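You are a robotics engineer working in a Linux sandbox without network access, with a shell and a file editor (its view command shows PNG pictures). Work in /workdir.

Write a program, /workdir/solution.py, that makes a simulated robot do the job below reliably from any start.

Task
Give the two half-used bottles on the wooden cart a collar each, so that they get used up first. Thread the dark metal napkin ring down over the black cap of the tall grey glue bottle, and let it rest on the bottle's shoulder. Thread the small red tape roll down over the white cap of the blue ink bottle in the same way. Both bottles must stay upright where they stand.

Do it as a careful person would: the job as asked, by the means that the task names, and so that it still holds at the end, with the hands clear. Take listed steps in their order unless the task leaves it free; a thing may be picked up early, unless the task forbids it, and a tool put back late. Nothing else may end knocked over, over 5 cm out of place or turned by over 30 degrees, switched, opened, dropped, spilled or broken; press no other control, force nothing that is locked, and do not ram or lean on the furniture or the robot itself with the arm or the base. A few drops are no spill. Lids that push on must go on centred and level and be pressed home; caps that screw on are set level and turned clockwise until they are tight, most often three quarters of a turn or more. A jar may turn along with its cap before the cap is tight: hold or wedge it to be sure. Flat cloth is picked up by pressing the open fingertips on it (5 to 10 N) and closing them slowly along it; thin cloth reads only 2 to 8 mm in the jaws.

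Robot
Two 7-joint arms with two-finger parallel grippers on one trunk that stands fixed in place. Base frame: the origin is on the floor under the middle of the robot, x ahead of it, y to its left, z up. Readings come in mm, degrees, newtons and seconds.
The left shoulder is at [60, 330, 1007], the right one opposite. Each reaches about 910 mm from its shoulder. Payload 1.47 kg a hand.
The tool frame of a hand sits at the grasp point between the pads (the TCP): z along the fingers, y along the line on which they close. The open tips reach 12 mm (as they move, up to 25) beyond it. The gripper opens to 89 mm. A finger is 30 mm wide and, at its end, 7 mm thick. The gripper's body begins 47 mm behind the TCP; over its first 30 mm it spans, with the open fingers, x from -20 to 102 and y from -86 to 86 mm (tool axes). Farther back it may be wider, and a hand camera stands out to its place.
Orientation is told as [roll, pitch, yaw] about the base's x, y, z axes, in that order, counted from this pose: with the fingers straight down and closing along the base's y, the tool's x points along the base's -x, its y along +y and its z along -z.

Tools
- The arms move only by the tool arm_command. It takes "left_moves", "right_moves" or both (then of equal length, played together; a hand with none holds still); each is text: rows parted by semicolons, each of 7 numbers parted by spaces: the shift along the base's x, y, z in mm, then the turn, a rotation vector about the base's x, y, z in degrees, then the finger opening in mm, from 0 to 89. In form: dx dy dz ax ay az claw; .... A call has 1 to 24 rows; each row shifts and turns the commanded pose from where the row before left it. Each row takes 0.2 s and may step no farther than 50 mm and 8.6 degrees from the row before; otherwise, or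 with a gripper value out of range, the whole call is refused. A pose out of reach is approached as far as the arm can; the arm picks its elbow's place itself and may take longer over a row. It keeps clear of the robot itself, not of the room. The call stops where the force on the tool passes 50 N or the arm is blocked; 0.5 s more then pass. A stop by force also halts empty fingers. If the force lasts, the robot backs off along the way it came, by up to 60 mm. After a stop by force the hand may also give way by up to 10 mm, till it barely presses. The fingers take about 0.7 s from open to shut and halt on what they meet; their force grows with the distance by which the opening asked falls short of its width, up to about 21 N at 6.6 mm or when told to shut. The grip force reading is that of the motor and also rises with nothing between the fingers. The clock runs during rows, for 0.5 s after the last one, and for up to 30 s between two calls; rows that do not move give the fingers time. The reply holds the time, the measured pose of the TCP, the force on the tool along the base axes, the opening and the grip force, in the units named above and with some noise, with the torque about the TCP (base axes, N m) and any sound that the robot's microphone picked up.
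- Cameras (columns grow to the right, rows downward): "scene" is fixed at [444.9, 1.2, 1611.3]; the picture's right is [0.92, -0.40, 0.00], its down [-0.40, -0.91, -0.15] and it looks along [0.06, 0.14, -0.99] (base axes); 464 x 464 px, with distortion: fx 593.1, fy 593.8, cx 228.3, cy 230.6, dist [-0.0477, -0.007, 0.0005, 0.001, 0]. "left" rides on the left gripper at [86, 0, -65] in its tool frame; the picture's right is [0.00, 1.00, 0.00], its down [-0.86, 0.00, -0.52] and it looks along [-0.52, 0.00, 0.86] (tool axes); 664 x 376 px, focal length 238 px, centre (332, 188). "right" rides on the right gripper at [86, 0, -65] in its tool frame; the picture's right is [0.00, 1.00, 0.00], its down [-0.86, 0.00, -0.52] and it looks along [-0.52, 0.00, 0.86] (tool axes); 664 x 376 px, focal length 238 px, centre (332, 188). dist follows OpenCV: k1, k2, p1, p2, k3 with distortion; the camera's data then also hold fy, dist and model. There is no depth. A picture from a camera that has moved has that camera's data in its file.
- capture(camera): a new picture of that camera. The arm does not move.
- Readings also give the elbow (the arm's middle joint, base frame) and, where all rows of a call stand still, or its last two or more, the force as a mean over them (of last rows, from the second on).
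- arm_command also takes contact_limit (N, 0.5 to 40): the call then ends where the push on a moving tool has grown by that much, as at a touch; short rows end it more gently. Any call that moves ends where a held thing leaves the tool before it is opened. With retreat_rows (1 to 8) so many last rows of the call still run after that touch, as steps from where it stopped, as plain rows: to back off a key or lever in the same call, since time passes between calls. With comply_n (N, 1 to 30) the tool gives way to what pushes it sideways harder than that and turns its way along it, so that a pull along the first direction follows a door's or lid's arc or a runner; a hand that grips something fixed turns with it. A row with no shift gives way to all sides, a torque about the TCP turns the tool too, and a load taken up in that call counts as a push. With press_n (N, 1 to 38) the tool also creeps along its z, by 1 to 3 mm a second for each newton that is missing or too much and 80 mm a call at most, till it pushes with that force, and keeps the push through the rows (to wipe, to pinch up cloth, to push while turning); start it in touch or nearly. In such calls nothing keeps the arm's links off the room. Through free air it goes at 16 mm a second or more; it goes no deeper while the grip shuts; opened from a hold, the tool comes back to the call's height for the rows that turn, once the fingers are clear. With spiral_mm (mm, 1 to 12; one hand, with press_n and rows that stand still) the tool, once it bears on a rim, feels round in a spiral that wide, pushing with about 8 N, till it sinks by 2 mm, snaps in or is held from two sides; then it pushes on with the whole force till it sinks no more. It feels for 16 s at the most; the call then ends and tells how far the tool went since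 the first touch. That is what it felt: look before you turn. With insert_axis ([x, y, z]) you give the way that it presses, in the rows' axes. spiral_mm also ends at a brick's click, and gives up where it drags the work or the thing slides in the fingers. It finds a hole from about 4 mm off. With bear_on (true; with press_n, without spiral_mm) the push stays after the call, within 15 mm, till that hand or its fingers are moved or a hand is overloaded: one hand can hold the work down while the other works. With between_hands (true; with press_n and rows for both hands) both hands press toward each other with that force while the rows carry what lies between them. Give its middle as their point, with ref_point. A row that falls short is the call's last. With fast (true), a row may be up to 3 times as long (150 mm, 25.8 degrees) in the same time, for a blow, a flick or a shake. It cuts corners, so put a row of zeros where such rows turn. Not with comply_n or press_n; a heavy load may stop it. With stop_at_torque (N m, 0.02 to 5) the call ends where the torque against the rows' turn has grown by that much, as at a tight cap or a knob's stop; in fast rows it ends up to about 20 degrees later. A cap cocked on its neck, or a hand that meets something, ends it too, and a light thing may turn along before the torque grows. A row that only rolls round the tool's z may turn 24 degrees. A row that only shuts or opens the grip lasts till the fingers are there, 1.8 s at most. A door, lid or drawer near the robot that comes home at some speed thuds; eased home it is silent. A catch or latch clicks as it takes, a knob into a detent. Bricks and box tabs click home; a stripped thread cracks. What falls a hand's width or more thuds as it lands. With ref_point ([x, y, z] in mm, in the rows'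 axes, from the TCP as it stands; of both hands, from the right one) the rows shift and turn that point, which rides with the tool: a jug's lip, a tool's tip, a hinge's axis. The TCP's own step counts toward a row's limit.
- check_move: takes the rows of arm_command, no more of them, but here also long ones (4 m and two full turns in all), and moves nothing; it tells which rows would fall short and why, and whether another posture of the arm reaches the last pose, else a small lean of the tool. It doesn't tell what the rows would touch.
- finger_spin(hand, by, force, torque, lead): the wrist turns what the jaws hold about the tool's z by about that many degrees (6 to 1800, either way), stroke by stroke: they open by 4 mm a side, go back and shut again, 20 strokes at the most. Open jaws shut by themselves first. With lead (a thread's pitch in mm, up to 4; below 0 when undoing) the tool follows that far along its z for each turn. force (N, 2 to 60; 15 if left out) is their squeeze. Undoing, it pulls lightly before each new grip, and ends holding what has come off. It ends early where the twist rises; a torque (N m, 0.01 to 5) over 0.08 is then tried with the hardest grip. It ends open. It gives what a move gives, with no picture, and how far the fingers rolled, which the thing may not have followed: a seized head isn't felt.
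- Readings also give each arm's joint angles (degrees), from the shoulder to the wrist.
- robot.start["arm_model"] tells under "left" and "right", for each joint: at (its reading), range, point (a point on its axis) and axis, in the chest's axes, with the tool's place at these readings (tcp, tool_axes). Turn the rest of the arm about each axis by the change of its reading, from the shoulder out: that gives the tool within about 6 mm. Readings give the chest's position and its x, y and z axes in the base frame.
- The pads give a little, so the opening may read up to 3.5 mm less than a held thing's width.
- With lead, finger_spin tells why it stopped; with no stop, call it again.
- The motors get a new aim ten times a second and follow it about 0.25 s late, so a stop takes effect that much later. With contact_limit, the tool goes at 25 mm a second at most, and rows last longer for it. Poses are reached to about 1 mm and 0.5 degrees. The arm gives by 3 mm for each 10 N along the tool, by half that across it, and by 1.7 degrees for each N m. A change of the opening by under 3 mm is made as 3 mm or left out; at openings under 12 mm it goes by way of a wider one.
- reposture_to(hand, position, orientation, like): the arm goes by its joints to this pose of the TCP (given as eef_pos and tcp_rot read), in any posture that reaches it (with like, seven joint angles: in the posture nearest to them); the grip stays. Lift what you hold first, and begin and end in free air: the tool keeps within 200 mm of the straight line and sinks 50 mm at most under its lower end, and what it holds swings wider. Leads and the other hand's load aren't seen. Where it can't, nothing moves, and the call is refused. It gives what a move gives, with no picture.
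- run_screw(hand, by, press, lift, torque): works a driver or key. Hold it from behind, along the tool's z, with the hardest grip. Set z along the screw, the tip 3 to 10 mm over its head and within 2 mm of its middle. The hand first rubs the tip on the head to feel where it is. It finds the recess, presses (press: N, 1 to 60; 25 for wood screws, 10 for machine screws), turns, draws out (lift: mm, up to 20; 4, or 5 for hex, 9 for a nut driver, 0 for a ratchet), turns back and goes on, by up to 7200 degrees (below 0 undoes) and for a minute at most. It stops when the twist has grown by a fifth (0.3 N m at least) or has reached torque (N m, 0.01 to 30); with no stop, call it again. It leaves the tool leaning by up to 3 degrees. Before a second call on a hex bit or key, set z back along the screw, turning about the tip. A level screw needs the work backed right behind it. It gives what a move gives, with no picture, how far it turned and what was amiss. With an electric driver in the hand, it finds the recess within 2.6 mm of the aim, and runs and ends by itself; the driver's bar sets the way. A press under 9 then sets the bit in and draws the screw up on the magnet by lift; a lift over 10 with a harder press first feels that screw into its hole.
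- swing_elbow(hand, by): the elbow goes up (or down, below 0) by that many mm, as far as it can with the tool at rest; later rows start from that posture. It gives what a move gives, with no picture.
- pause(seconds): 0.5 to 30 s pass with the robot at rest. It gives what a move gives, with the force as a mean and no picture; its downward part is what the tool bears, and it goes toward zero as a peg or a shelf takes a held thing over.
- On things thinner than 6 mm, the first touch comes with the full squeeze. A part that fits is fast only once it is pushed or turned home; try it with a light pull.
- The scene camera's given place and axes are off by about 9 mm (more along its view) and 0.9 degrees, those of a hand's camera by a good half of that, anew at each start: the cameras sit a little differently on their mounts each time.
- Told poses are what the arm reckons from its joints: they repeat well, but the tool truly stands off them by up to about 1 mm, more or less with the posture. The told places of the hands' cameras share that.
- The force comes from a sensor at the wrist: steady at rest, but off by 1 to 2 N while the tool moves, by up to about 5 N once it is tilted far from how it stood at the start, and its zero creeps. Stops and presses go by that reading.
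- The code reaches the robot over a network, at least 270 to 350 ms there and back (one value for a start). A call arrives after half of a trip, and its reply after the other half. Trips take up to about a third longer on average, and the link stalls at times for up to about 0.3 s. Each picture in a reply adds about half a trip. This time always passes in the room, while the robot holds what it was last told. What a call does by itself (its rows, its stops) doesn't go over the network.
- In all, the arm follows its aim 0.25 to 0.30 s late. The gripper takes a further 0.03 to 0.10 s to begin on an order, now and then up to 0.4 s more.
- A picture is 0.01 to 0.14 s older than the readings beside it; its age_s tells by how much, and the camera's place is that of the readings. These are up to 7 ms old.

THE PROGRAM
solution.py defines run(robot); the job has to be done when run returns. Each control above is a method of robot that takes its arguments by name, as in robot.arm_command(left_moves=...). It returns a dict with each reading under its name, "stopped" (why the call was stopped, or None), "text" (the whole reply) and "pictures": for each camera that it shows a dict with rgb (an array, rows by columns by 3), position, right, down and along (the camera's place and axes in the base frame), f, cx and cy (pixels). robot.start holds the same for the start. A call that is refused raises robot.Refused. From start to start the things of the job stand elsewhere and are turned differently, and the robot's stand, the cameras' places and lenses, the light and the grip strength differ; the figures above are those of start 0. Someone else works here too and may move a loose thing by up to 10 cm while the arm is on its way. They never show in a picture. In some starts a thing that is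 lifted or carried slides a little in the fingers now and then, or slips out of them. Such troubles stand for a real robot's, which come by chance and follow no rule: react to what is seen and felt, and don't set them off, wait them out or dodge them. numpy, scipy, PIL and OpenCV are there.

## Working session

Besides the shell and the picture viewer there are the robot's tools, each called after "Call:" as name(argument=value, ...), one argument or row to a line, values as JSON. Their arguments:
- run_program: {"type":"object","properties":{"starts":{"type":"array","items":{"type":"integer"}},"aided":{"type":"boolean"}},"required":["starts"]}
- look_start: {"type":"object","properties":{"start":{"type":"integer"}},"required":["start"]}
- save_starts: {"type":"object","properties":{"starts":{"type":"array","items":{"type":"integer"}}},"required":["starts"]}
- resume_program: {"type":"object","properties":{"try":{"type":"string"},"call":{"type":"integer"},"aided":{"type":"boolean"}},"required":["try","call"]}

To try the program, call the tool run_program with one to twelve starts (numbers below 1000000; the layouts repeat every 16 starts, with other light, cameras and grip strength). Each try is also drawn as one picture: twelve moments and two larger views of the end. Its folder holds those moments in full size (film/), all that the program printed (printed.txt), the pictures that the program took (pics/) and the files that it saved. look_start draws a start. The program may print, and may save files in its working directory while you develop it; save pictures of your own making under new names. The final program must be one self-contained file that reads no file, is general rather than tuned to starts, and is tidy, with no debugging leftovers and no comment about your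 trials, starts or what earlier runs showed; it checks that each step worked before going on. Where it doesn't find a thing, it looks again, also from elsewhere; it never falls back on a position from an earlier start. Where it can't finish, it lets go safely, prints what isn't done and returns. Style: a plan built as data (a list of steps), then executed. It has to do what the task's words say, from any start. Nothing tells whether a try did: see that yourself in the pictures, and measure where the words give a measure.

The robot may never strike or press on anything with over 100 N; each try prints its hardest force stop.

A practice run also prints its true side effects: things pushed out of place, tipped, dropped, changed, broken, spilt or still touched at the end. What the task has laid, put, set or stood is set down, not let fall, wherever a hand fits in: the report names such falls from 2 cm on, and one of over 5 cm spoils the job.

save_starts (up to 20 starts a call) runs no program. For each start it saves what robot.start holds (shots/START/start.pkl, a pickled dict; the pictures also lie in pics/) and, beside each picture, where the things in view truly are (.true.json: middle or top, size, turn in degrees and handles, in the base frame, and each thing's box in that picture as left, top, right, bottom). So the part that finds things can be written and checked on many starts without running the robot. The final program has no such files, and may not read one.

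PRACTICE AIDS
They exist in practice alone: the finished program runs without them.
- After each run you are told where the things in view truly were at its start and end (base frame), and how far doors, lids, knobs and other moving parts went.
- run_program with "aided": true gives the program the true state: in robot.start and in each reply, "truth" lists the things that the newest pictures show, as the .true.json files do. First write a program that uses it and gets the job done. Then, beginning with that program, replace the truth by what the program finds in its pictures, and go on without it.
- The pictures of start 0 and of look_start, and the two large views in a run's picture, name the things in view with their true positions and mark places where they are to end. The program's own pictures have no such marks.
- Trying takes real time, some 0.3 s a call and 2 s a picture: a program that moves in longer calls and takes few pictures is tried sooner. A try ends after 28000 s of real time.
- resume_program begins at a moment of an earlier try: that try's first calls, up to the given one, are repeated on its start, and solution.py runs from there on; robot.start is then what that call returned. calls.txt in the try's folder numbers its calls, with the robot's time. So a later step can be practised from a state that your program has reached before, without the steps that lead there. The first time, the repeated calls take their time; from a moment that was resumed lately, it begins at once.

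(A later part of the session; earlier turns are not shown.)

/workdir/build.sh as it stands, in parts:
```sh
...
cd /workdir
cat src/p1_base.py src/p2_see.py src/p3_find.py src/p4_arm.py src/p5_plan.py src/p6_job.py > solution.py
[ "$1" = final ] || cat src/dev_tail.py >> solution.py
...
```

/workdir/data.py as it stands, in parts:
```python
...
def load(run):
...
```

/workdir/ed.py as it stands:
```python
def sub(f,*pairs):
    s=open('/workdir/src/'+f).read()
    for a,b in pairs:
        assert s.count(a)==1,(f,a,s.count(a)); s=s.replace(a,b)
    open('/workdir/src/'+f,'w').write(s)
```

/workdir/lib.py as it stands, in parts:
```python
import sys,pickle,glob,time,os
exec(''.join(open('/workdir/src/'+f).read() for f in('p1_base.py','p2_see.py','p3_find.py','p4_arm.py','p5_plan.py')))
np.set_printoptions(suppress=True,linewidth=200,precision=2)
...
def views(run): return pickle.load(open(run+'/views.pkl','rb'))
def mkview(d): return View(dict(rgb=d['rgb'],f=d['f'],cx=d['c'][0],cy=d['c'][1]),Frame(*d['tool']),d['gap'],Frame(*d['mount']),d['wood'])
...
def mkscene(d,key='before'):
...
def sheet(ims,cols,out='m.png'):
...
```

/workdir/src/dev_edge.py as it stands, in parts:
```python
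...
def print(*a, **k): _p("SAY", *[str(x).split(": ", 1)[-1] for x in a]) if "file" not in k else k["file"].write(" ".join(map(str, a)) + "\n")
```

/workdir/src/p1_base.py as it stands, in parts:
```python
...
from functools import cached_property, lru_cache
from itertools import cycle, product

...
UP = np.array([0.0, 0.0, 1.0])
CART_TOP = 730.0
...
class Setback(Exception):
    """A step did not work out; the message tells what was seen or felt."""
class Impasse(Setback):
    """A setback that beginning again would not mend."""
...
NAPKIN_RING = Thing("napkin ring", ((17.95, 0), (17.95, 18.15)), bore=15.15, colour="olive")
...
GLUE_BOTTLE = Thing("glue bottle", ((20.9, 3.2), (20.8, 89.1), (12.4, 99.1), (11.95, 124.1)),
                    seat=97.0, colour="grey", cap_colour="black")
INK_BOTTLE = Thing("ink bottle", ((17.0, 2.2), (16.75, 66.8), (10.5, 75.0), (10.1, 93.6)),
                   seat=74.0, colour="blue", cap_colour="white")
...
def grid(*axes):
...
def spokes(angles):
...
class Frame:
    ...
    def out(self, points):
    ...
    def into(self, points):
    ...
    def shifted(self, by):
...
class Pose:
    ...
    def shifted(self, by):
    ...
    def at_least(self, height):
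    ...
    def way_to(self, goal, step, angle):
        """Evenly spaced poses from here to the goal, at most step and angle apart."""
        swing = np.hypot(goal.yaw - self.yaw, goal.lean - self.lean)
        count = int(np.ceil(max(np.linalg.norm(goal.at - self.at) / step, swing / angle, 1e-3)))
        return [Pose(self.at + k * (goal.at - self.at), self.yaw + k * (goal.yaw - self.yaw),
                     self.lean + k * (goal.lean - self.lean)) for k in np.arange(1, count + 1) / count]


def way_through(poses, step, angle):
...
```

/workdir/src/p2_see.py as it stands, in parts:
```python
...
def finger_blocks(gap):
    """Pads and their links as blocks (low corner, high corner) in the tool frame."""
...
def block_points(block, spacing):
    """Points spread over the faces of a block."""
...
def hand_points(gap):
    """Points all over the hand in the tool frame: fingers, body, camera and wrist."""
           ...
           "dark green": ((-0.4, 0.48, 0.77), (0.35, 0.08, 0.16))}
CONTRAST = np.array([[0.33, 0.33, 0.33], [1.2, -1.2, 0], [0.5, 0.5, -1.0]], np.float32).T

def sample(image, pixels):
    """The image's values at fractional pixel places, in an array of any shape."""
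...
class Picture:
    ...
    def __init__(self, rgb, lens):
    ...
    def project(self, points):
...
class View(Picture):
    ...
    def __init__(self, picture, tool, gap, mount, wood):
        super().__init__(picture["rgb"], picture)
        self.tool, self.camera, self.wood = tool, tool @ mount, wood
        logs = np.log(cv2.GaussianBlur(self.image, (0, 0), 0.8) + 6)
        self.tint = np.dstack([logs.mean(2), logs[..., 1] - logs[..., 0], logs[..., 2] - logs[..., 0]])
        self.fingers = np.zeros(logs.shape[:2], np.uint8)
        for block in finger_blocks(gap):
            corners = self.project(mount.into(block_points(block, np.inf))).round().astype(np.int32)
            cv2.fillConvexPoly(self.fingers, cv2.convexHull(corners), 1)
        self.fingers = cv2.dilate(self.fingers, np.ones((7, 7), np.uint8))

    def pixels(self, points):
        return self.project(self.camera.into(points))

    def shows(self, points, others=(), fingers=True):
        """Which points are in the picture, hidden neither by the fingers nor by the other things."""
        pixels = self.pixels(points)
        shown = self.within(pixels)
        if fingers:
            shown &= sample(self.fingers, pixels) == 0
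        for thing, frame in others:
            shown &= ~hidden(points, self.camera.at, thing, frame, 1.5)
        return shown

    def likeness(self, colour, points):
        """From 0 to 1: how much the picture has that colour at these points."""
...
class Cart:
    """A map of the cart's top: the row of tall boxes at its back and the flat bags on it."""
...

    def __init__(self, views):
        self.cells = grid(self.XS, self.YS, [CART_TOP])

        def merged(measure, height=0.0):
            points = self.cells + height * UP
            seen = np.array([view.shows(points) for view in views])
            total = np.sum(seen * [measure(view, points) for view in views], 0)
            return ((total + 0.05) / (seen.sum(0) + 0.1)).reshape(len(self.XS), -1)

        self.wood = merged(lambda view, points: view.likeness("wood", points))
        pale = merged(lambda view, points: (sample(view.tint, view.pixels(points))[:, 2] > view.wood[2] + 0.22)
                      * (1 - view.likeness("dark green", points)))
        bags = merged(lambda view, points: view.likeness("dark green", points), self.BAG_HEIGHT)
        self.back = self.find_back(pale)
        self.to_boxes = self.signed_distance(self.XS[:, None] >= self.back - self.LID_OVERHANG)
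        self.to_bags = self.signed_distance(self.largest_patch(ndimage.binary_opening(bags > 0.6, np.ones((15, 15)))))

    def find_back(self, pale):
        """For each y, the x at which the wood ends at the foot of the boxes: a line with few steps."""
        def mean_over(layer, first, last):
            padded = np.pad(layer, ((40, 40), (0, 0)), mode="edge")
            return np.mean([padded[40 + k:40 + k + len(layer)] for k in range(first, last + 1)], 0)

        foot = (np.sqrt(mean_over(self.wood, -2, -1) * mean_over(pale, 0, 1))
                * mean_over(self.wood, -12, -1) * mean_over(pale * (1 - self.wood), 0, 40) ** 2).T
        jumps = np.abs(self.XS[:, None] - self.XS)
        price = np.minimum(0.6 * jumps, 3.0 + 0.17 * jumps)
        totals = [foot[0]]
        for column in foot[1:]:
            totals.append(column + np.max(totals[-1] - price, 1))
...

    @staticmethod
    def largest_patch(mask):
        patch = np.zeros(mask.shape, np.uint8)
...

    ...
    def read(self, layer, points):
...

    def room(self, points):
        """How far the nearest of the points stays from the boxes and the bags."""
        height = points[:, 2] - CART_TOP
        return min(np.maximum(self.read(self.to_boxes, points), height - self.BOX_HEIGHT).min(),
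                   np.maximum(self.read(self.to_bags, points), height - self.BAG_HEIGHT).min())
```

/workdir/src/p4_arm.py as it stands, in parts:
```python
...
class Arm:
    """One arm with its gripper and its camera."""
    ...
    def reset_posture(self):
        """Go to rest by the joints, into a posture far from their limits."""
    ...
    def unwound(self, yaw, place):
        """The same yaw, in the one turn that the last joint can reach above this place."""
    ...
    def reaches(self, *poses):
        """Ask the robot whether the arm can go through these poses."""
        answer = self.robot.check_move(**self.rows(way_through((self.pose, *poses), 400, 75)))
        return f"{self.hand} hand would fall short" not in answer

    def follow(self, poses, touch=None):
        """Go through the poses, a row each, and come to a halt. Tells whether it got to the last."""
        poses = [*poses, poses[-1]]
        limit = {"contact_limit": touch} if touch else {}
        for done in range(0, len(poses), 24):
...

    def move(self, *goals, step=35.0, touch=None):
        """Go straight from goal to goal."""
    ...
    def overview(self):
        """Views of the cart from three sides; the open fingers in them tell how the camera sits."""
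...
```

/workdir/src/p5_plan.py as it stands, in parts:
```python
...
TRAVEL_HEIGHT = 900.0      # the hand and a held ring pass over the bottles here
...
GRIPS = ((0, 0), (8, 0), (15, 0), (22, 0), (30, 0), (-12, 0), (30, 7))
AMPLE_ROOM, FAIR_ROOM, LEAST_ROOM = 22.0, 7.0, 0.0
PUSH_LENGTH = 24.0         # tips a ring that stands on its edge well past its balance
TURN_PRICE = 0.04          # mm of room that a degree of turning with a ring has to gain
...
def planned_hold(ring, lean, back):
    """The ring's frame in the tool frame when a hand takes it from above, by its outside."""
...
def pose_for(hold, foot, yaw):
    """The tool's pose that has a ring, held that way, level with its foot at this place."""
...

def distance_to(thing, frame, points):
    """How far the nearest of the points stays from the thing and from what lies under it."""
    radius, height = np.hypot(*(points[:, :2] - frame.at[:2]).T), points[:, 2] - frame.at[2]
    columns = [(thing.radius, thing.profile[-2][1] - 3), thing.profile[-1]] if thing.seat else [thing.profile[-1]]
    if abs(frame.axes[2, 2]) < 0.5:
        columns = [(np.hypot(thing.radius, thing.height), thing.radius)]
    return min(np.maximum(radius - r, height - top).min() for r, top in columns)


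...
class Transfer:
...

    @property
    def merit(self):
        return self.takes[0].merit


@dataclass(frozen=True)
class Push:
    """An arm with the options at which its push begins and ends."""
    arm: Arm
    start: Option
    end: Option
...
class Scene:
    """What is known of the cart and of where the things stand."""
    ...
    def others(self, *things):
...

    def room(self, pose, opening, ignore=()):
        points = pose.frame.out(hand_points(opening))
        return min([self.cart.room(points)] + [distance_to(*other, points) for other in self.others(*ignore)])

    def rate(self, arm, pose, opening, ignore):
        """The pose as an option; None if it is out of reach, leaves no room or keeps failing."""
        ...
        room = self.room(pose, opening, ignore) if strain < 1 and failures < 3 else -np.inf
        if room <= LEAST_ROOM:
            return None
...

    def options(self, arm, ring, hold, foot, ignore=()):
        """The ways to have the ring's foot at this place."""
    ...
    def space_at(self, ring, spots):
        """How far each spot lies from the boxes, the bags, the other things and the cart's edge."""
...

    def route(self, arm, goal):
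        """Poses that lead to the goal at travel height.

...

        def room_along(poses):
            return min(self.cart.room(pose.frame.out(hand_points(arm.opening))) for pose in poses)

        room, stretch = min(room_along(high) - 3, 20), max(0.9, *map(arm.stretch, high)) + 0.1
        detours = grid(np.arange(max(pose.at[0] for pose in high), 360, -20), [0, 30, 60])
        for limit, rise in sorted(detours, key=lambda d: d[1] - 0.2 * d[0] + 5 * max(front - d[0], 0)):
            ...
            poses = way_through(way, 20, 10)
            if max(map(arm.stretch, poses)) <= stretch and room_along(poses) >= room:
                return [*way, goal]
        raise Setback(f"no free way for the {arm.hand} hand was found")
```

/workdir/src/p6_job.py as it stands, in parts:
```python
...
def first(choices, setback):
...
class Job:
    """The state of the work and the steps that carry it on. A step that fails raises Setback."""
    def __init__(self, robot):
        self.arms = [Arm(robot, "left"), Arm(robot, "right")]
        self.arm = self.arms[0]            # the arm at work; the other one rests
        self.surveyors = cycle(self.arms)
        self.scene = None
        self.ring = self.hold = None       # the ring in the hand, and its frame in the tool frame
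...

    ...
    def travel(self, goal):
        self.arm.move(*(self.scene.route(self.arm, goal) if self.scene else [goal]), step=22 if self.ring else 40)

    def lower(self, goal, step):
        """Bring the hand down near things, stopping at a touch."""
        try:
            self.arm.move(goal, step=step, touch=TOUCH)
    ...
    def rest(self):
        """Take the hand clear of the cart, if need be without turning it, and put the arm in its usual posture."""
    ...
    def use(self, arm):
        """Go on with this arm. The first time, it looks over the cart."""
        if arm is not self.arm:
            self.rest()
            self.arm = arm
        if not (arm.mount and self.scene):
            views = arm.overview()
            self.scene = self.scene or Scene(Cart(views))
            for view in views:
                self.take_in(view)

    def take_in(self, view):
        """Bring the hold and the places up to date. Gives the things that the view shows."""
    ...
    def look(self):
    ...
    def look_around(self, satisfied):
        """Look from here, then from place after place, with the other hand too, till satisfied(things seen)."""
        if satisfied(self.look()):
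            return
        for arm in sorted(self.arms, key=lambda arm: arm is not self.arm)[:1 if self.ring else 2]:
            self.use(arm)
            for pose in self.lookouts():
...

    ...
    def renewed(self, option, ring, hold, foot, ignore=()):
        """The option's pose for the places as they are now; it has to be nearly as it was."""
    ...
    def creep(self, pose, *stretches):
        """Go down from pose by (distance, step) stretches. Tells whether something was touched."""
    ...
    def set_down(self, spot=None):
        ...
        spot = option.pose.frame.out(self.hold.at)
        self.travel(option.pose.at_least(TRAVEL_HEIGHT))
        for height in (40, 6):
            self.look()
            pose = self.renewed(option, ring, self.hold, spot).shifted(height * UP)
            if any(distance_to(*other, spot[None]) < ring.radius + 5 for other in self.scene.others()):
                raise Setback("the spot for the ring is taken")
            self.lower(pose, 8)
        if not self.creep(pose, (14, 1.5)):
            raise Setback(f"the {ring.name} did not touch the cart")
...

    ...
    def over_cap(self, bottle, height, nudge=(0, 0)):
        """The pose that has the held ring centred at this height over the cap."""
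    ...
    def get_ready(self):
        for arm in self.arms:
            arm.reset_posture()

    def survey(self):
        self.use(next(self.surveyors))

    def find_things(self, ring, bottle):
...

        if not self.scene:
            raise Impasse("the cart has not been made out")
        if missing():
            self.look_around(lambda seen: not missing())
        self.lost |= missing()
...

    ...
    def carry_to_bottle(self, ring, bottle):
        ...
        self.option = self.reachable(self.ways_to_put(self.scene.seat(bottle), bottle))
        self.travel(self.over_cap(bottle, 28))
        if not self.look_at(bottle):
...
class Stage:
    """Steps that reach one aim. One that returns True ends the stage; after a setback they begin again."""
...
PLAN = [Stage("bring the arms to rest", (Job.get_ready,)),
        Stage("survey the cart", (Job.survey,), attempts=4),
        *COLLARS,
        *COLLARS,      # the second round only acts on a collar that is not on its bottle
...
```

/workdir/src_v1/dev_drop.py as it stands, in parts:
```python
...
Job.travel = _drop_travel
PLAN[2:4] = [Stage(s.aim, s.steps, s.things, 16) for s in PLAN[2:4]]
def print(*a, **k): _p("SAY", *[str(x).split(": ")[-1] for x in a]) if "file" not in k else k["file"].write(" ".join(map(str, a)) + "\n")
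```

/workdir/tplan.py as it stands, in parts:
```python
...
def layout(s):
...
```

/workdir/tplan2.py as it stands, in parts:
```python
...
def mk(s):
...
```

View /workdir/runs/013_start1110/film.png

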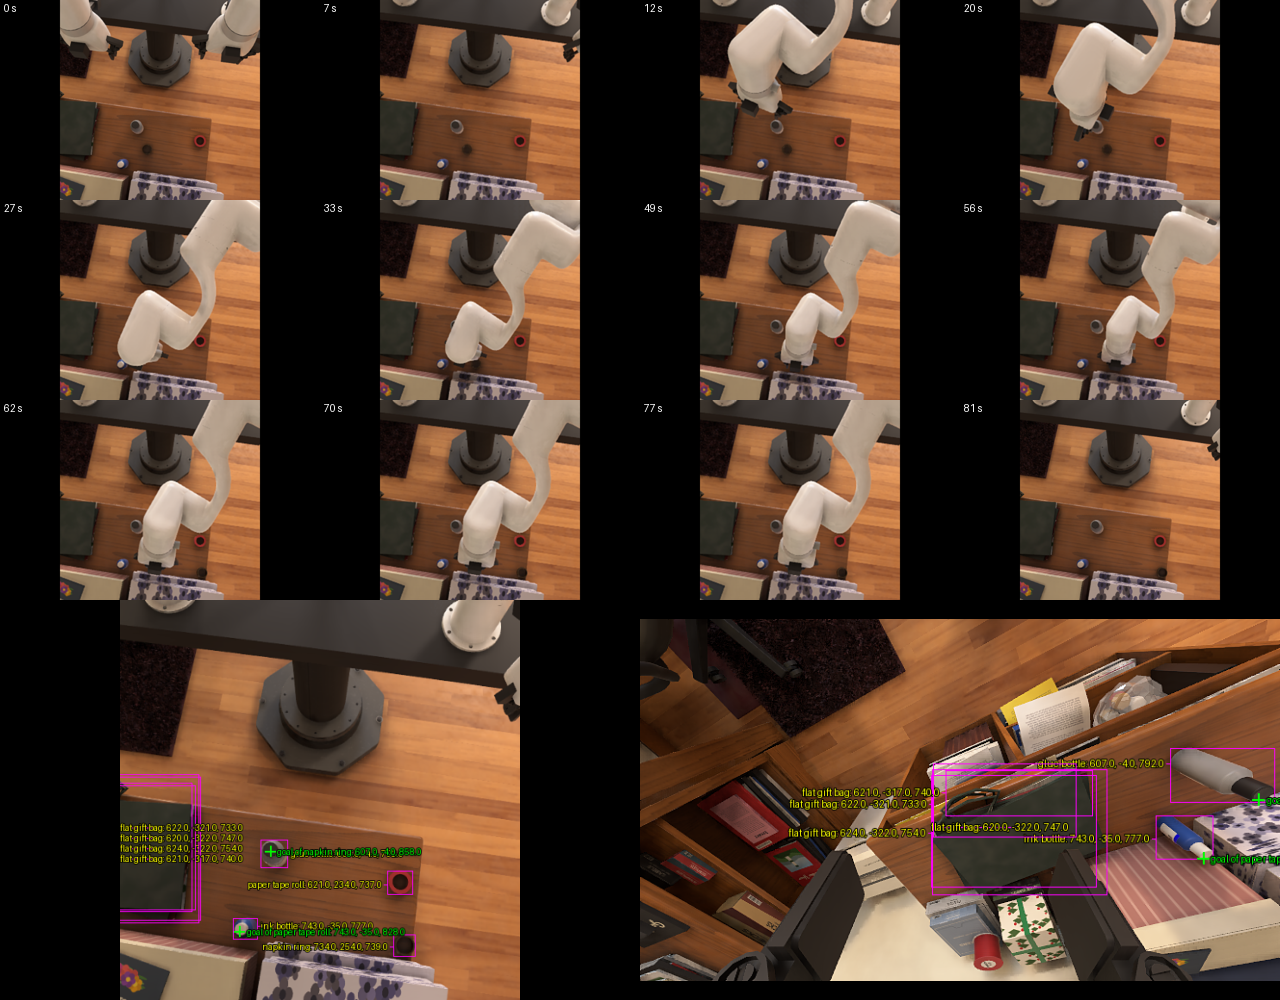

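```bash
cd /workdir && python - <<'E'
from ed import sub
sub('p2_see.py',
('''        self.fingers = np.zeros(logs.shape[:2], np.uint8)
        for block in finger_blocks(gap):
            corners = self.project(mount.into(block_points(block, np.inf))).round().astype(np.int32)
            cv2.fillConvexPoly(self.fingers, cv2.convexHull(corners), 1)
        self.fingers = cv2.dilate(self.fingers, np.ones((7, 7), np.uint8))

    def pixels(self, points):
        return self.project(self.camera.into(points))
''','''        self.fingers = self.mask(tool.out(block_points(block, np.inf)) for block in finger_blocks(gap))

    def pixels(self, points):
        return self.project(self.camera.into(points))

    def mask(self, bodies):
        """The pixels that convex bodies cover, each given by its corners."""
        mask = np.zeros(self.image.shape[:2], np.uint8)
        for corners in bodies:
            cv2.fillConvexPoly(mask, cv2.convexHull(self.pixels(corners).round().astype(np.int32)), 1)
        return cv2.dilate(mask, np.ones((7, 7), np.uint8))
'''),
('''    def __init__(self, views):
        self.cells = grid(self.XS, self.YS, [CART_TOP])

        def merged(measure, height=0.0):
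            points = self.cells + height * UP
            seen = np.array([view.shows(points) for view in views])
''','''    def __init__(self, views, things=()):
        """The map that the views give, leaving out what the things (with their frames) cover in them."""
        self.cells = grid(self.XS, self.YS, [CART_TOP])
        around = spokes(np.radians(np.arange(0, 360, 20)))
        bodies = [frame.out(np.vstack([radius * around + height * UP for radius, height in thing.profile]))
                  for thing, frame in things]
        masks = [view.mask(bodies) for view in views]

        def merged(measure, height=0.0):
            points = self.cells + height * UP
            seen = np.array([view.shows(points) & (sample(mask, view.pixels(points)) == 0)
                             for view, mask in zip(views, masks)])
'''))
E
cat > tcart2.py <<'E'
from lib import *
D={0: (0, 0), 1: (100, -50), 2: (50, 0), 4: (0, -50), 6: (50, 0), 7: (50, 0), 8: (50, -50), 9: (100, -50), 10: (0, 0), 11: (50, -50), 12: (0, -50), 13: (50, -50), 14: (100, 0), 15: (0, -50), 3: (100, -50), 5: (50, -100)}
def err(c,dx,dy):
    y=c.YS; m=(y>-150+dy)&(y<260+dy); t=np.where(y>8+dy,706.5,732.5)+dx; e=(c.back-t)
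    far=np.abs(y-8-dy)>45; step=y[m][np.argmax(c.back[m]<719+dx)]-8-dy
    return 'step%+4.0f e[%+.0f,%+.0f]'%(step,e[m&far].min(),e[m&far].max())
if __name__=='__main__':
  for run in sorted(sum([glob.glob('runs/'+p) for p in sys.argv[1:]],[]),key=lambda r:int(r.split('start')[1])%16):
    s=int(run.split('start')[1]); V=views(run); dx,dy=D[s%16]
    vs=[mkview(d) for d in V[:3]]; sc=mkscene(V[2],'after')
    print(s%16,s,err(Cart(vs),dx,dy),'|',err(Cart(vs,sc.others()),dx,dy),len(sc.places),end='   ||  ' if (n:=globals().get('n',0)+1)%2 else '\n')
E
python tcart2.py '00[789]*' '01[0-3]*'
```

```text
0 1008 step  +1 e[-2,+0] | step  +1 e[-2,+0] 4   ||  0 1104 step  +1 e[+0,+3] | step  +1 e[+0,+3] 4
0 1056 step  +1 e[+0,+1] | step  +1 e[+0,+3] 4   ||  0 1040 step  +1 e[-2,+0] | step  +1 e[-3,+0] 4
1 1009 step  +0 e[-4,+0] | step  +0 e[-4,+0] 4   ||  1 1105 step  +0 e[-1,+2] | step  +0 e[-1,+2] 4
2 1026 step  +4 e[+1,+2] | step  +4 e[+1,+2] 4   ||  2 1010 step  +1 e[+1,+2] | step  +1 e[+1,+2] 4
2 1042 step  +4 e[-2,+1] | step  +4 e[-2,+1] 4   ||  2 1106 step  +1 e[+1,+4] | step  +1 e[+1,+4] 4
2 1058 step  +1 e[+1,+2] | step  +1 e[-1,+1] 4   ||  3 1011 step  +0 e[+0,+2] | step  +0 e[+0,+2] 4
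3 1107 step  +3 e[-4,-3] | step  +0 e[-4,-1] 4   ||  4 1028 step  -3 e[-3,+0] | step  -3 e[-3,+13] 4
4 1044 step  +0 e[+3,+4] | step  +0 e[+3,+7] 4   ||  4 1060 step  +0 e[+1,+3] | step  +0 e[+1,+3] 4
4 1108 step  +0 e[+1,+3] | step  +0 e[+1,+4] 4   ||  5 1013 step  +2 e[+1,+2] | step  +2 e[+1,+2] 4
5 1109 step  -1 e[-1,+1] | step  -1 e[-1,+1] 4   ||  6 1014 step  +1 e[-2,+1] | step  +1 e[-2,+1] 4
6 1110 step -80 e[-25,+1] | step  +1 e[-2,+1] 4   ||  7 1031 step  +1 e[-2,+1] | step  +1 e[-2,+1] 4
7 1047 step  +1 e[+1,+2] | step  +1 e[+1,+2] 4   ||  7 1111 step  +1 e[-2,+2] | step  +1 e[-2,+2] 4
8 1016 step  +0 e[-2,+1] | step  +0 e[-2,+1] 4   ||  8 1112 step  +3 e[+2,+4] | step  +3 e[+2,+4] 4
9 1033 step  +0 e[-1,+0] | step  +0 e[-4,+0] 4   ||  9 1113 step  +0 e[-1,+0] | step  +0 e[-4,+0] 4
10 1034 step  +1 e[-5,-3] | step  +1 e[-5,-3] 4   ||  10 1114 step  +1 e[+1,+3] | step  +1 e[+1,+3] 4
10 1050 step  +4 e[+0,+1] | step  +4 e[+0,+1] 4   ||  11 1035 step  -3 e[-1,+1] | step  -3 e[-1,+1] 4
11 1051 step  +0 e[+1,+2] | step -24 e[+1,+2] 4   ||  11 1115 step  +0 e[+1,+2] | step  +0 e[+1,+2] 4
12 1036 step  +0 e[+0,+1] | step  +0 e[+0,+1] 4   ||  12 1052 step  +0 e[+0,+1] | step  +0 e[+0,+1] 4
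13 1037 step  +0 e[-2,+2] | step  +0 e[-2,+2] 4   ||  13 1053 step  +3 e[+1,+2] | step  +3 e[+1,+2] 4
14 1038 step  +1 e[-1,+0] | step  +1 e[-1,+0] 4   ||  14 1054 step  +1 e[-1,+0] | step  +1 e[-1,+0] 4
15 1039 step  +0 e[+0,+1] | step  +0 e[+0,+1] 4   ||  
```

```bash
cd /workdir && cat > t2.py <<'E'
from tcart2 import *
ims=[]
for run in ('009_start1028','012_start1051','010_start1044','013_start1110'):
    V=views('runs/'+run); vs=[mkview(d) for d in V[:3]]; sc=mkscene(V[2],'after')
    keep={}
    old=Cart.find_back
    def fb(s,pale): keep['p']=pale; return old(s,pale)
    Cart.find_back=fb; c=Cart(vs,sc.others()); Cart.find_back=old
    print(run,[(int(y),float(b)) for y,b,p in zip(c.YS,c.back,np.r_[0,c.back]) if b!=p])
    im=np.dstack([c.wood,c.wood*0,keep['p']])*255; im[np.round((c.back-420)/3).astype(int),np.arange(len(c.YS))]=[0,255,0]
    ims.append(cv2.resize(np.uint8(im[40:150][::-1,::-1]),None,fx=2,fy=2,interpolation=cv2.INTER_NEAREST))
sheet(ims,2)
E
python t2.py
```

```text
009_start1028 [(-345, 745.5), (-189, 730.5), (-45, 706.5), (18, 703.5)]
012_start1051 [(-345, 784.5), (-66, 757.5)]
010_start1044 [(-345, 739.5), (-180, 736.5), (-42, 709.5)]
013_start1110 [(-345, 781.5), (9, 757.5), (144, 754.5)]
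```

View /workdir/m.png

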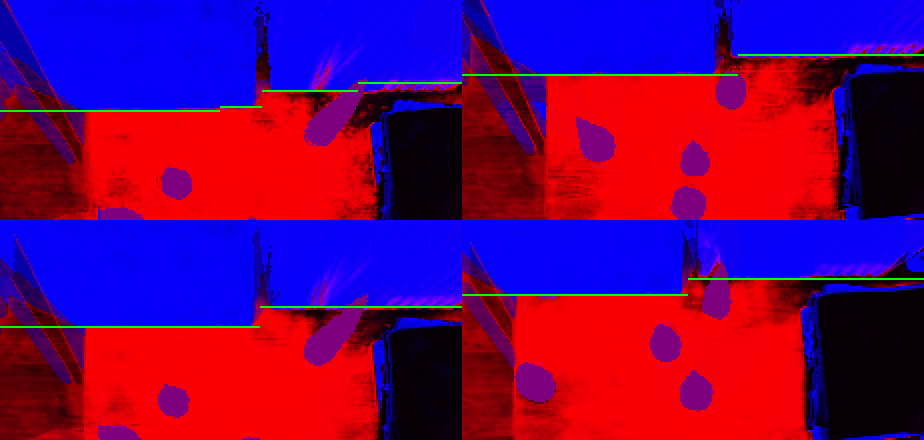

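```bash
cd /workdir && python - <<'E'
from ed import sub
sub('p2_see.py',('''        def merged(measure, height=0.0):''','''        def merged(measure, unseen, height=0.0):'''),
('(total + 0.05) / (seen.sum(0) + 0.1)','(total + 0.1 * unseen) / (seen.sum(0) + 0.1)'),
('view.likeness("wood", points))\n        pale','view.likeness("wood", points), 0.5)\n        pale'),
('(1 - view.likeness("dark green", points)))','(1 - view.likeness("dark green", points)), 0.0)'),
('view.likeness("dark green", points), self.BAG_HEIGHT)','view.likeness("dark green", points), 0.5, self.BAG_HEIGHT)'))
E
cat > t3.py <<'E'
from tcart2 import *
import inspect
data=[]
for run in sorted(sum([glob.glob('runs/'+p) for p in sys.argv[1:]],[])):
    s=int(run.split('start')[1]); V=views(run); dx,dy=D[s%16]
    sets=[V[:3]]+[[d for d in V if d['n']==n] for n in {d['n'] for d in V[3:]} if sum(d['n']==n for d in V)==3]
    for S in sets:
        keep={}; old=Cart.find_back
        def fb(s,pale): keep['p']=pale; return old(s,pale)
        Cart.find_back=fb; c=Cart([mkview(d) for d in S],[x for x in mkscene(S[2],'after').others()]); Cart.find_back=old
        data.append((s,S[0]['hand'][0],c.wood,keep['p'],dx,dy))
pickle.dump(data,open('/tmp/cd.pkl','wb'))
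E
python t3.py '00[789]*' '01[0-3]*'
cat > t4.py <<'E'
from tcart2 import *
data=pickle.load(open('/tmp/cd.pkl','rb')); src=open('src/p2_see.py').read()
a=src.index('    def find_back'); b=src.index('    @staticmethod\n    def largest'); import textwrap; fn=textwrap.dedent(src[a:b])
for price in ('np.minimum(0.6 * jumps, 3.0 + 0.17 * jumps)','np.minimum(1.0 * jumps, 6.0 + 0.05 * jumps)','np.minimum(1.5 * jumps, 7.0 + 0.05 * jumps)','np.minimum(1.5 * jumps, 5.0 + 0.05 * jumps)'):
    exec(fn.replace('np.minimum(0.6 * jumps, 3.0 + 0.17 * jumps)',price)); bad=[]
    for s,h,w,p,dx,dy in data:
        c=Cart.__new__(Cart); c.wood=w; c.back=find_back(c,p); e=err(c,dx,dy); n=[int(x) for x in __import__('re').findall(r'[+-]\d+',e)]
        if abs(n[0])>6 or n[1]<-5 or n[2]>4: bad.append('%d%s %s'%(s,h,e))
    print(price,len(data),bad)
E
python t4.py
```

```text
np.minimum(0.6 * jumps, 3.0 + 0.17 * jumps) 71 ['1028l step  -3 e[-3,+13]', '1044l step  +0 e[+3,+7]', '1105l step -24 e[-1,+2]', '1108l step  +0 e[+1,+16]']
np.minimum(1.0 * jumps, 6.0 + 0.05 * jumps) 71 ['1105l step -24 e[-1,+2]']
np.minimum(1.5 * jumps, 7.0 + 0.05 * jumps) 71 ['1105l step -24 e[-1,+2]']
np.minimum(1.5 * jumps, 5.0 + 0.05 * jumps) 71 ['1028l step  +0 e[-3,+16]', '1105l step -24 e[-1,+2]', '1108l step  +0 e[+1,+16]']
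```

```bash
cd /workdir && python - <<'E'
from ed import sub
sub('p1_base.py',('from itertools import cycle, product','from itertools import product'),
('''    @property
    def height(self):
        return self.profile[-1][1]
''','''    @property
    def height(self):
        return self.profile[-1][1]

    @property
    def corners(self):
        """Points around each circle of the profile."""
        around = spokes(np.radians(np.arange(0, 360, 20)))
        return np.vstack([radius * around + height * UP for radius, height in self.profile])
'''))
sub('p2_see.py',('np.minimum(0.6 * jumps, 3.0 + 0.17 * jumps)','np.minimum(jumps, 6.0 + 0.05 * jumps)'),
('''    def __init__(self, views, things=()):
        """The map that the views give, leaving out what the things (with their frames) cover in them."""
        self.cells = grid(self.XS, self.YS, [CART_TOP])
        around = spokes(np.radians(np.arange(0, 360, 20)))
        bodies = [frame.out(np.vstack([radius * around + height * UP for radius, height in thing.profile]))
                  for thing, frame in things]
        masks = [view.mask(bodies) for view in views]
''','''    def __init__(self, views):
        self.cells = grid(self.XS, self.YS, [CART_TOP])
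'''),
('''            seen = np.array([view.shows(points) & (sample(mask, view.pixels(points)) == 0)
                             for view, mask in zip(views, masks)])
''','''            seen = np.array([view.shows(points) for view in views])
'''),
('''        self.fingers = self.mask(tool.out(block_points(block, np.inf)) for block in finger_blocks(gap))
''','''        self.covered = np.zeros(logs.shape[:2], np.uint8)
        for block in finger_blocks(gap):
            self.cover(tool.out(block_points(block, np.inf)))
'''),
('''    def mask(self, bodies):
        """The pixels that convex bodies cover, each given by its corners."""
        mask = np.zeros(self.image.shape[:2], np.uint8)
        for corners in bodies:
            cv2.fillConvexPoly(mask, cv2.convexHull(self.pixels(corners).round().astype(np.int32)), 1)
        return cv2.dilate(mask, np.ones((7, 7), np.uint8))
''','''    def cover(self, corners):
        """From now on, leave out the part of the picture that a convex body with these corners takes up."""
        hull = cv2.convexHull(self.pixels(corners).round().astype(np.int32))
        self.covered |= cv2.dilate(cv2.fillConvexPoly(np.zeros_like(self.covered), hull, 1), np.ones((7, 7), np.uint8))
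'''),('sample(self.fingers, pixels)','sample(self.covered, pixels)'))
sub('p5_plan.py',
('''def distance_to(thing, frame, points):
    """How far the nearest of the points stays from the thing and from what lies under it."""
    radius, height = np.hypot(*(points[:, :2] - frame.at[:2]).T), points[:, 2] - frame.at[2]
    columns = [(thing.radius, thing.profile[-2][1] - 3), thing.profile[-1]] if thing.seat else [thing.profile[-1]]
    if abs(frame.axes[2, 2]) < 0.5:
        columns = [(np.hypot(thing.radius, thing.height), thing.radius)]
    return min(np.maximum(radius - r, height - top).min() for r, top in columns)
''','''def gaps_to(thing, frame, points):
    """For each of the upright columns that the thing fills: how far the points lie beside it and above it."""
    radius, height = np.hypot(*(points[:, :2] - frame.at[:2]).T), points[:, 2] - frame.at[2]
    columns = [(thing.radius, thing.profile[-2][1] - 3), thing.profile[-1]] if thing.seat else [thing.profile[-1]]
    if abs(frame.axes[2, 2]) < 0.5:
        columns = [(np.hypot(thing.radius, thing.height), thing.radius)]
    return [(radius - r, height - top) for r, top in columns]


def distance(gaps):
    return min((np.maximum(beside, above).min() for beside, above in gaps), default=np.inf)
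'''),
('''    def room(self, pose, opening, ignore=()):
        points = pose.frame.out(hand_points(opening))
        return min([self.cart.room(points)] + [distance_to(*other, points) for other in self.others(*ignore)])
''','''    def gaps(self, points, ignore=()):
        return [gaps for other in self.others(*ignore) for gaps in gaps_to(*other, points)]

    def room(self, pose, opening, ignore=()):
        """How far the hand stays from everything. The boxes would bear a light touch, so they count as farther."""
        points = pose.frame.out(hand_points(opening))
        to_cart = distance(self.cart.gaps(points))
        return min(max(to_cart, 0.5 * (to_cart + 4)), distance(self.gaps(points, ignore)))
'''),
('''            return min(self.cart.room(pose.frame.out(hand_points(arm.opening))) for pose in poses)

        room, stretch = min(room_along(high) - 3, 20), max(0.9, *map(arm.stretch, high)) + 0.1
''','''XX'''),
('''
        def room_along(poses):
XX''','''        room, stretch = min(self.room_along(arm, high) - 3, 20), max(0.9, *map(arm.stretch, high)) + 0.1
'''),('and room_along(poses) >= room','and self.room_along(arm, poses) >= room'),
('''    def route(self, arm, goal):''','''    def room_along(self, arm, poses):
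        return min(distance(self.cart.gaps(pose.frame.out(hand_points(arm.opening)))) for pose in poses)

    def route(self, arm, goal):'''),
('''        raise Setback(f"no free way for the {arm.hand} hand was found")
''','''        raise Setback(f"no free way for the {arm.hand} hand was found")

    def low_route(self, arm, ring, hold, goal):
        """The route, no higher than the hand and its ring need to clear everything: a slip then does least harm."""
        route = self.route(arm, goal)
        line = [route[0], *way_through(route[:-1], 16, 6)]
        shape, floors = np.vstack([hand_points(arm.opening), hold.out(ring.corners)]), []
        for pose in line:
            points = pose.frame.out(shape)
            gaps = self.gaps(points) + self.cart.gaps(points)[1:]
            spare = min([points[:, 2].min() - CART_TOP] + [above[beside < CARRY_ROOM].min(initial=np.inf)
                                                           for beside, above in gaps])
            floors.append(pose.at[2] - max(spare - CARRY_ROOM, 0))
        floors = ndimage.maximum_filter1d(floors, 3)
        heights = np.minimum(np.maximum.accumulate(np.maximum(floors, arm.pose.at[2])),
                             np.maximum.accumulate(np.maximum(floors, goal.at[2])[::-1])[::-1])
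        low = [pose.shifted((height - pose.at[2]) * UP) for pose, height in zip(line, heights)]
        room = min(self.room_along(arm, [arm.pose, goal]) - 3, CARRY_ROOM)
        return [*low, goal] if self.room_along(arm, low) >= room else route
'''),
('''AMPLE_ROOM, FAIR_ROOM, LEAST_ROOM = 22.0, 7.0, 0.0
''','''AMPLE_ROOM, CARRY_ROOM, FAIR_ROOM = 22.0, 14.0, 7.0
'''),('if room <= LEAST_ROOM:','if room <= 0:'))
sub('p2_see.py',('''    def room(self, points):
        """How far the nearest of the points stays from the boxes and the bags."""
        height = points[:, 2] - CART_TOP
        return min(np.maximum(self.read(self.to_boxes, points), height - self.BOX_HEIGHT).min(),
                   np.maximum(self.read(self.to_bags, points), height - self.BAG_HEIGHT).min())
''','''    def gaps(self, points):
        """For the boxes and for the bags: how far the points lie beside them and above them."""
        height = points[:, 2] - CART_TOP
        return [(self.read(self.to_boxes, points), height - self.BOX_HEIGHT),
                (self.read(self.to_bags, points), height - self.BAG_HEIGHT)]
'''))
sub('p1_base.py',('''        count = int(np.ceil(max(np.linalg.norm(goal.at - self.at) / step, swing / angle, 1e-3)))''','''        count = int(np.ceil(max(np.linalg.norm(goal.at - self.at) / step, swing / angle) - 1e-3))'''))
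sub('p4_arm.py',('''        poses = [*poses, poses[-1]]
''','''        poses = [*poses, poses[-1]] if poses else []
'''),('way_through((self.pose, *poses), 400, 75)))','way_through((self.pose, *poses), 400, 75) or poses))'))
sub('p6_job.py',
('''        self.arms = [Arm(robot, "left"), Arm(robot, "right")]
        self.arm = self.arms[0]            # the arm at work; the other one rests
        self.surveyors = cycle(self.arms)
''','''        self.both = {hand: Arm(robot, hand) for hand in ("left", "right")}
        self.arms = []                     # those whose camera has looked over the cart
        self.arm = self.both["left"]       # the arm at work; the other one rests
        self.overviews = []
'''),
('''        self.arm.move(*(self.scene.route(self.arm, goal) if self.scene else [goal]), step=22 if self.ring else 40)
''','''        self.arm.move(*(self.scene.route(self.arm, goal) if self.scene else [goal]), step=22 if self.ring else 40)

    def carry(self, goal):
        self.arm.move(*self.scene.low_route(self.arm, self.ring, self.hold, goal), step=22)
'''),
('''        """Go on with this arm. The first time, it looks over the cart."""
        if arm is not self.arm:
            self.rest()
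            self.arm = arm
        if not (arm.mount and self.scene):
            views = arm.overview()
            self.scene = self.scene or Scene(Cart(views))
            for view in views:
                self.take_in(view)
''','''        if arm is not self.arm:
            self.rest()
            self.arm = arm
'''),
('''        for arm in self.arms:
            arm.reset_posture()

    def survey(self):
        self.use(next(self.surveyors))
''','''        for arm in self.both.values():
            arm.reset_posture()

    def survey(self, hand):
        """Find the things, then map the cart from what they leave uncovered."""
        self.use(self.both[hand])
        views = self.arm.overview()
        self.scene = self.scene or Scene(Cart(views))
        self.arms = [arm for arm in self.both.values() if arm.mount]
        for view in views:
            self.take_in(view)
        for view, (thing, frame) in product(views, self.scene.others()):
            view.cover(frame.out(thing.corners))
        self.overviews += views
        self.scene.cart = Cart(self.overviews)
'''),
('''        self.look()
        self.travel(arm.pose.at_least(TRAVEL_HEIGHT))

    def foot''','''        self.look()
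        arm.move(arm.pose.shifted(CARRY_ROOM * UP), step=7)

    def foot'''),
('''        self.travel(option.pose.at_least(TRAVEL_HEIGHT))
        for height in (40, 6):
            self.look()
            pose = self.renewed(option, ring, self.hold, spot).shifted(height * UP)
            if any(distance_to(*other, spot[None]) < ring.radius + 5 for other in self.scene.others()):
                raise Setback("the spot for the ring is taken")
            self.lower(pose, 8)
        if not self.creep(pose, (14, 1.5)):''','''        self.carry(option.pose.shifted(25 * UP))
        self.look()
        if distance(self.scene.gaps(spot[None])) < ring.radius + 5:
            raise Setback("the spot for the ring is taken")
        pose = self.renewed(option, ring, self.hold, spot).shifted(6 * UP)
        self.lower(pose, 8)
        if not self.creep(pose, (14, 1.5)):'''),
('self.travel(self.over_cap(bottle, 28))','self.carry(self.over_cap(bottle, 24))'),
('''        Stage("survey the cart", (Job.survey,), attempts=4),
''','''        Stage("look over the cart from the right", (Job.survey,), ("right",)),
        Stage("look over the cart from the left", (Job.survey,), ("left",)),
'''),
('''        if not self.scene:
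            raise Impasse("the cart has not been made out")
''','''        if not self.scene:
            raise Impasse("the cart has not been made out")
        self.use(self.arm if self.arm in self.arms else self.arms[0])
'''))
E
sed -i 's/PLAN\[2:4\] = \[Stage(s.aim, s.steps, s.things, 16) for s in PLAN\[2:4\]\]/PLAN[3:5] = [Stage(s.aim, s.steps, s.things, 16) for s in PLAN[3:5]]/' src/dev_drop.py
./build.sh; cat > tfeas.py <<'E'
from tplan2 import *
rng=np.random.default_rng(0); res={}
if len(sys.argv)>1: GRIPS=eval(sys.argv[1]); 
for s in range(16):
    arms,sc=mk(s); T,dx,dy=layout(s); ring,b=NAPKIN_RING,GLUE_BOTTLE; del sc.places[ring]
    for kind in ('free','wall','wall','bottle','bags'):
      for rep in range(3):
        for _ in range(999):
            y=rng.uniform(-143,262)+dy; p=np.array([rng.uniform(475,715)+dx,y,730.])
            if kind=='wall': p[0]=(706.5 if y>8+dy-18 else 732.5)+dx-18-rng.uniform(0,5)
            if kind=='bags': p[1]=-163+dy+18+rng.uniform(0,4)
            if kind=='bottle': t=(GLUE_BOTTLE,INK_BOTTLE)[rng.integers(2)]; p=sc.places[t].at+spokes(np.array(rng.uniform(0,6.3)))*(t.radius+18+rng.uniform(0,5))
            if sc.space_at(ring,p[None])[0]>13.4 and distance(sc.gaps(p[None]))>17.9: break
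        ok=any(sc.options(a,ring,planned_hold(ring,*g),p) for g in GRIPS for a in arms)
        res.setdefault(kind,[]).append(ok)
        if not ok and kind!='x': print(kind[0],s,(p[:2]).round().astype(int),end='; ')
print(); print({k:round(np.mean(v),2) for k,v in res.items()})
E
python tfeas.py; python tfeas.py '((0,0),(8,0),(15,0),(22,0),(30,0),(-12,0),(30,7),(22,12),(12,12),(-12,12))'
```

```text
1427 solution.py
w 0 [686  76]; w 0 [ 711 -132]; w 0 [710 -17]; b 0 [648  59]; b 0 [685  98]; w 1 [788  95]; w 1 [784 102]; w 1 [ 810 -187]; b 1 [ 798 -195]; b 1 [ 807 -193]; w 2 [736   7]; b 2 [708 -43]; b 2 [ 737 -143]; w 3 [ 811 -136]; w 3 [788  34]; w 3 [788  20]; w 3 [786 120]; b 3 [ 757 -147]; b 3 [ 759 -148]; b 3 [ 794 -192]; f 4 [ 684 -165]; w 4 [ 714 -155]; w 4 [ 710 -119]; w 5 [738 -71]; w 5 [734 135]; w 5 [738 120]; w 5 [734  45]; b 5 [ 751 -244]; w 6 [ 762 -114]; w 6 [764 -66]; b 6 [ 729 -142]; b 6 [ 726 -142]; w 7 [ 760 -141]; w 7 [764 -36]; w 7 [735  94]; w 7 [736 113]; b 7 [690 111]; b 7 [ 758 -142]; w 8 [738 186]; w 8 [738 162]; b 8 [701 224]; w 9 [788 188]; w 9 [788 120]; b 10 [510  90]; w 11 [735 111]; w 12 [ 713 -182]; b 12 [ 711 -193]; f 13 [731  49]; w 13 [ 761 -143]; w 13 [735  16]; w 13 [736  -5]; b 13 [704   3]; b 13 [ 707 -192]; b 13 [ 704 -193]; b 13 [ 701 -192]; f 14 [ 794 -107]; w 14 [787 171]; w 14 [ 814 -137]; w 14 [813 -46]; b 14 [ 781 -143]; w 15 [686 -29]; w 15 [711 -91]; w 15 [ 714 -107]; b 15 [ 678 -195]; 
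{'free': np.float64(0.94), 'wall': np.float64(0.6), 'bottle': np.float64(0.81), 'bags': np.float64(0.71)}
w 0 [686  76]; b 0 [648  59]; b 0 [685  98]; w 1 [788  95]; w 1 [784 102]; w 1 [ 810 -187]; b 1 [ 798 -195]; b 1 [ 807 -193]; w 2 [736   7]; b 2 [708 -43]; b 2 [ 737 -143]; w 3 [ 811 -136]; w 3 [788  34]; w 3 [788  20]; w 3 [786 120]; b 3 [ 757 -147]; b 3 [ 759 -148]; b 3 [ 794 -192]; f 4 [ 684 -165]; w 4 [ 714 -155]; w 4 [ 710 -119]; w 5 [738 -71]; w 5 [734 135]; w 5 [738 120]; w 5 [734  45]; b 5 [ 751 -244]; w 6 [ 762 -114]; w 6 [764 -66]; w 7 [ 760 -141]; w 7 [764 -36]; w 7 [735  94]; w 7 [736 113]; b 7 [690 111]; b 7 [ 758 -142]; w 8 [738 186]; w 8 [738 162]; w 9 [788 188]; w 9 [788 120]; w 11 [735 111]; b 12 [ 711 -193]; f 13 [731  49]; w 13 [ 761 -143]; w 13 [735  16]; w 13 [736  -5]; b 13 [704   3]; b 13 [ 707 -192]; b 13 [ 704 -193]; b 13 [ 701 -192]; f 14 [ 794 -107]; w 14 [787 171]; w 14 [ 814 -137]; w 14 [813 -46]; b 14 [ 781 -143]; w 15 [686 -29]; w 15 [711 -91]; w 15 [ 714 -107]; 
{'free': np.float64(0.94), 'wall': np.float64(0.64), 'bottle': np.float64(0.85), 'bags': np.float64(0.77)}
```

```bash
cd /workdir && cat > tmoved.py <<'E'
from tcart2 import *
for run in sorted(sum([glob.glob('runs/'+p) for p in sys.argv[1:]],[])):
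    s=int(run.split('start')[1]); V=views(run); first={}; dx,dy=D[s%16]; held=set(); done=set()
    for d in V:
        if d['ring']: held.add(d['ring'])
        for k,f in d['after'].items():
            if k in held or k in done: continue
            first.setdefault(k,f[0])
            if np.linalg.norm(f[0]-first[k])>14:
                p=f[0]; done.add(k)
                print(s,k[:4],first[k][:2].round(),'->',p[:2].round(),'wall %.0f'%((706.5 if p[1]>8+dy-15 else 732.5)+dx-p[0]),'front %.0f bags %.0f'%(p[0]-463-dx,p[1]+163-dy),{n[:3]:round(np.linalg.norm((g[0]-p)[:2])) for n,g in d['after'].items() if n!=k})
E
python tmoved.py '00[789]*' '01[0-3]*'
```

```text
1010 napk [704. 112.] -> [627. 106.] wall 129 front 114 bags 269 {'glu': 169, 'ink': 110, 'tap': 72}
1014 napk [678.  42.] -> [721. 124.] wall 36 front 208 bags 287 {'glu': 171, 'ink': 160, 'tap': 148}
1026 napk [702. 113.] -> [705. 170.] wall 52 front 192 bags 333 {'glu': 230, 'ink': 207, 'tap': 164}
1031 napk [555. -93.] -> [ 636. -137.] wall 147 front 123 bags 26 {'glu': 222, 'ink': 119, 'tap': 270}
1035 napk [728. -59.] -> [700.  16.] wall 57 front 187 bags 229 {'glu': 134, 'ink': 77, 'tap': 138}
1037 napk [ 584. -159.] -> [609. -77.] wall 173 front 96 bags 136 {'glu': 106, 'ink': 90, 'tap': 79}
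1040 napk [531. 116.] -> [524. 170.] wall 183 front 61 bags 333 {'glu': 157, 'ink': 150, 'tap': 84}
1047 napk [555. -94.] -> [ 622. -129.] wall 161 front 109 bags 34 {'glu': 214, 'ink': 126, 'tap': 257}
1052 napk [ 657. -128.] -> [663. -34.] wall 44 front 200 bags 179 {'glu': 161, 'ink': 190, 'tap': 262}
1054 napk [671. -25.] -> [752.   7.] wall 55 front 189 bags 170 {'glu': 102, 'ink': 187, 'tap': 138}
1051 napk [728. -56.] -> [721.  -8.] wall 35 front 208 bags 205 {'glu': 161, 'ink': 95, 'tap': 161}
1109 napk [ 746. -139.] -> [ 683. -112.] wall 100 front 170 bags 151 {'glu': 181, 'ink': 264, 'tap': 77}
1110 napk [680.  41.] -> [726.  81.] wall 31 front 213 bags 244 {'glu': 146, 'tap': 184, 'ink': 118}
1113 napk [740.  39.] -> [689. 102.] wall 118 front 126 bags 315 {'glu': 88, 'ink': 291, 'tap': 111}
1115 napk [729. -58.] -> [672.  21.] wall 85 front 159 bags 234 {'glu': 122, 'ink': 53, 'tap': 112}
```

```bash
cd /workdir && cat > tfeas2.py <<'E'
from tplan2 import *
def cases(n=40,gap=8):
    rng=np.random.default_rng(1)
    for s in range(16):
        arms,sc=mk(s); T,dx,dy=layout(s); ring=NAPKIN_RING; p0=sc.places.pop(ring).at; k=0
        while k<n:
            p=p0+rng.uniform(45,100)*spokes(np.array(rng.uniform(0,6.29)))
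            if sc.space_at(ring,p[None])[0]>18+gap-3 and distance(sc.gaps(p[None]))>18+gap and p[1]<250+dy and sc.cart.read(sc.cart.to_bags,p[None])[0]>18+gap: k+=1; yield s,arms,sc,p
def best(arms,sc,p,grips):
    r=-9
    for g in grips:
        for a in arms:
            r=max([r]+[o.room for o in sc.options(a,NAPKIN_RING,planned_hold(NAPKIN_RING,*g),p)])
        if r>8: break
    return r
if __name__=='__main__':
    out=[(s,p,best(arms,sc,p,GRIPS)) for s,arms,sc,p in cases()]
    r=np.array([o[2] for o in out]); print('infeasible',np.mean(r<=0),'<3',np.mean(r<3),'<7',np.mean(r<7))
    print('; '.join('%d %s %.0f'%(s,p[:2].round().astype(int),x) for s,p,x in out if x<2))
    pickle.dump([o for o in out if o[2]<4],open('/tmp/hard.pkl','wb'))
E
time python tfeas2.py
```

```text
infeasible 0.009375 <3 0.0234375 <7 0.0640625
1 [701 -64] 0; 1 [694 -69] 1; 1 [694 -70] 1; 5 [730 -83] 1; 5 [ 742 -230] 2; 14 [759 -45] -9; 15 [ 669 -135] 1; 15 [ 693 -103] -9; 15 [ 665 -125] -9; 15 [676 -96] -9; 15 [ 665 -127] -9; 15 [ 700 -151] 1; 15 [ 664 -121] -9
real	0m19.556s
user	0m19.445s
sys	0m0.067s
```

```bash
cd /workdir && cat > t5.py <<'E'
from tplan2 import *
hard=pickle.load(open('/tmp/hard.pkl','rb'))
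for s,p,r in hard:
    arms,sc=mk(s); ring=NAPKIN_RING; del sc.places[ring]; res=[]
    for op in (50,45):
      b=[]
      for lean in (-38,-30,-22,-12,-5,0,4,8,15,22,30,38):
        for back in (0,7,12):
            h=planned_hold(ring,lean,back)
            for a in arms:
                for yaw in range(0,360,5):
                    o=sc.rate(a,pose_for(h,p,a.unwound(yaw,p)),op,())
                    if o: b.append((round(o.room-.3*back,1),a.hand[0],lean,back,round(o.pose.yaw)))
      res.append(max(b,default=None))
    print(s,p[:2].round(),'%.1f'%r,str(res).replace('np.float64','').replace('np.float32',''))
E
python t5.py
```

```text
1 [701. -64.] 0.4 [((4.3), 'r', -5, 0, -145), ((4.3), 'r', -5, 0, -145)]
1 [694. -69.] 0.7 [((4.3), 'r', 0, 7, -140), ((4.3), 'r', 0, 7, -140)]
1 [796. -96.] 3.6 [((5.5), 'r', 38, 12, -325), ((6.5), 'r', 38, 12, -325)]
1 [694. -70.] 1.3 [((3.9), 'r', 0, 7, -140), ((3.9), 'r', 0, 7, -140)]
5 [730. -83.] 1.2 [((0.8), 'r', 22, 0, -15), ((0.9), 'r', 38, 12, -315)]
5 [ 749. -223.] 3.3 [((3.1), 'r', 38, 12, -30), ((4.5), 'r', 22, 12, -30)]
5 [ 742. -230.] 1.8 [((2.0), 'r', 38, 12, -50), ((3.7), 'r', 38, 12, -50)]
5 [ 751. -224.] 2.4 [((1.9), 'r', 38, 0, 0), ((3.1), 'r', 38, 0, 0)]
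11 [722.   3.] 3.8 [((3.8), 'r', 22, 0, -20), ((4.2), 'r', 22, 0, -20)]
12 [ 680. -182.] 3.2 [((4.6), 'r', 38, 12, -55), ((5.6), 'r', 38, 12, -55)]
12 [702. -67.] 2.6 [((2.0), 'l', 38, 12, 30), ((2.9), 'l', 38, 12, 30)]
13 [ 671. -114.] 3.6 [((10.9), 'r', 15, 12, -60), ((10.9), 'r', 15, 12, -60)]
14 [759. -45.] -9.0 [((1.9), 'l', 38, 12, 305), ((2.6), 'l', 38, 12, 305)]
15 [ 669. -135.] 1.0 [((5.8), 'r', -38, 12, -115), ((7.6), 'r', -38, 12, -115)]
15 [ 693. -103.] -9.0 [None, None]
15 [ 692. -162.] 4.0 [((4.4), 'r', 15, 0, 5), ((4.4), 'r', 15, 0, 5)]
15 [ 665. -125.] -9.0 [((-1.5), 'r', -38, 12, -100), ((-0.3), 'r', -38, 12, -100)]
15 [676. -96.] -9.0 [None, None]
15 [ 665. -127.] -9.0 [((-0.4), 'r', -38, 12, -105), ((0.6), 'r', -38, 12, -105)]
15 [ 700. -151.] 0.9 [((0.9), 'r', 15, 0, 0), ((0.9), 'r', 15, 0, 0)]
15 [ 664. -121.] -9.0 [((-3.1), 'r', -38, 12, -95), ((-1.9), 'r', -38, 12, -95)]
```

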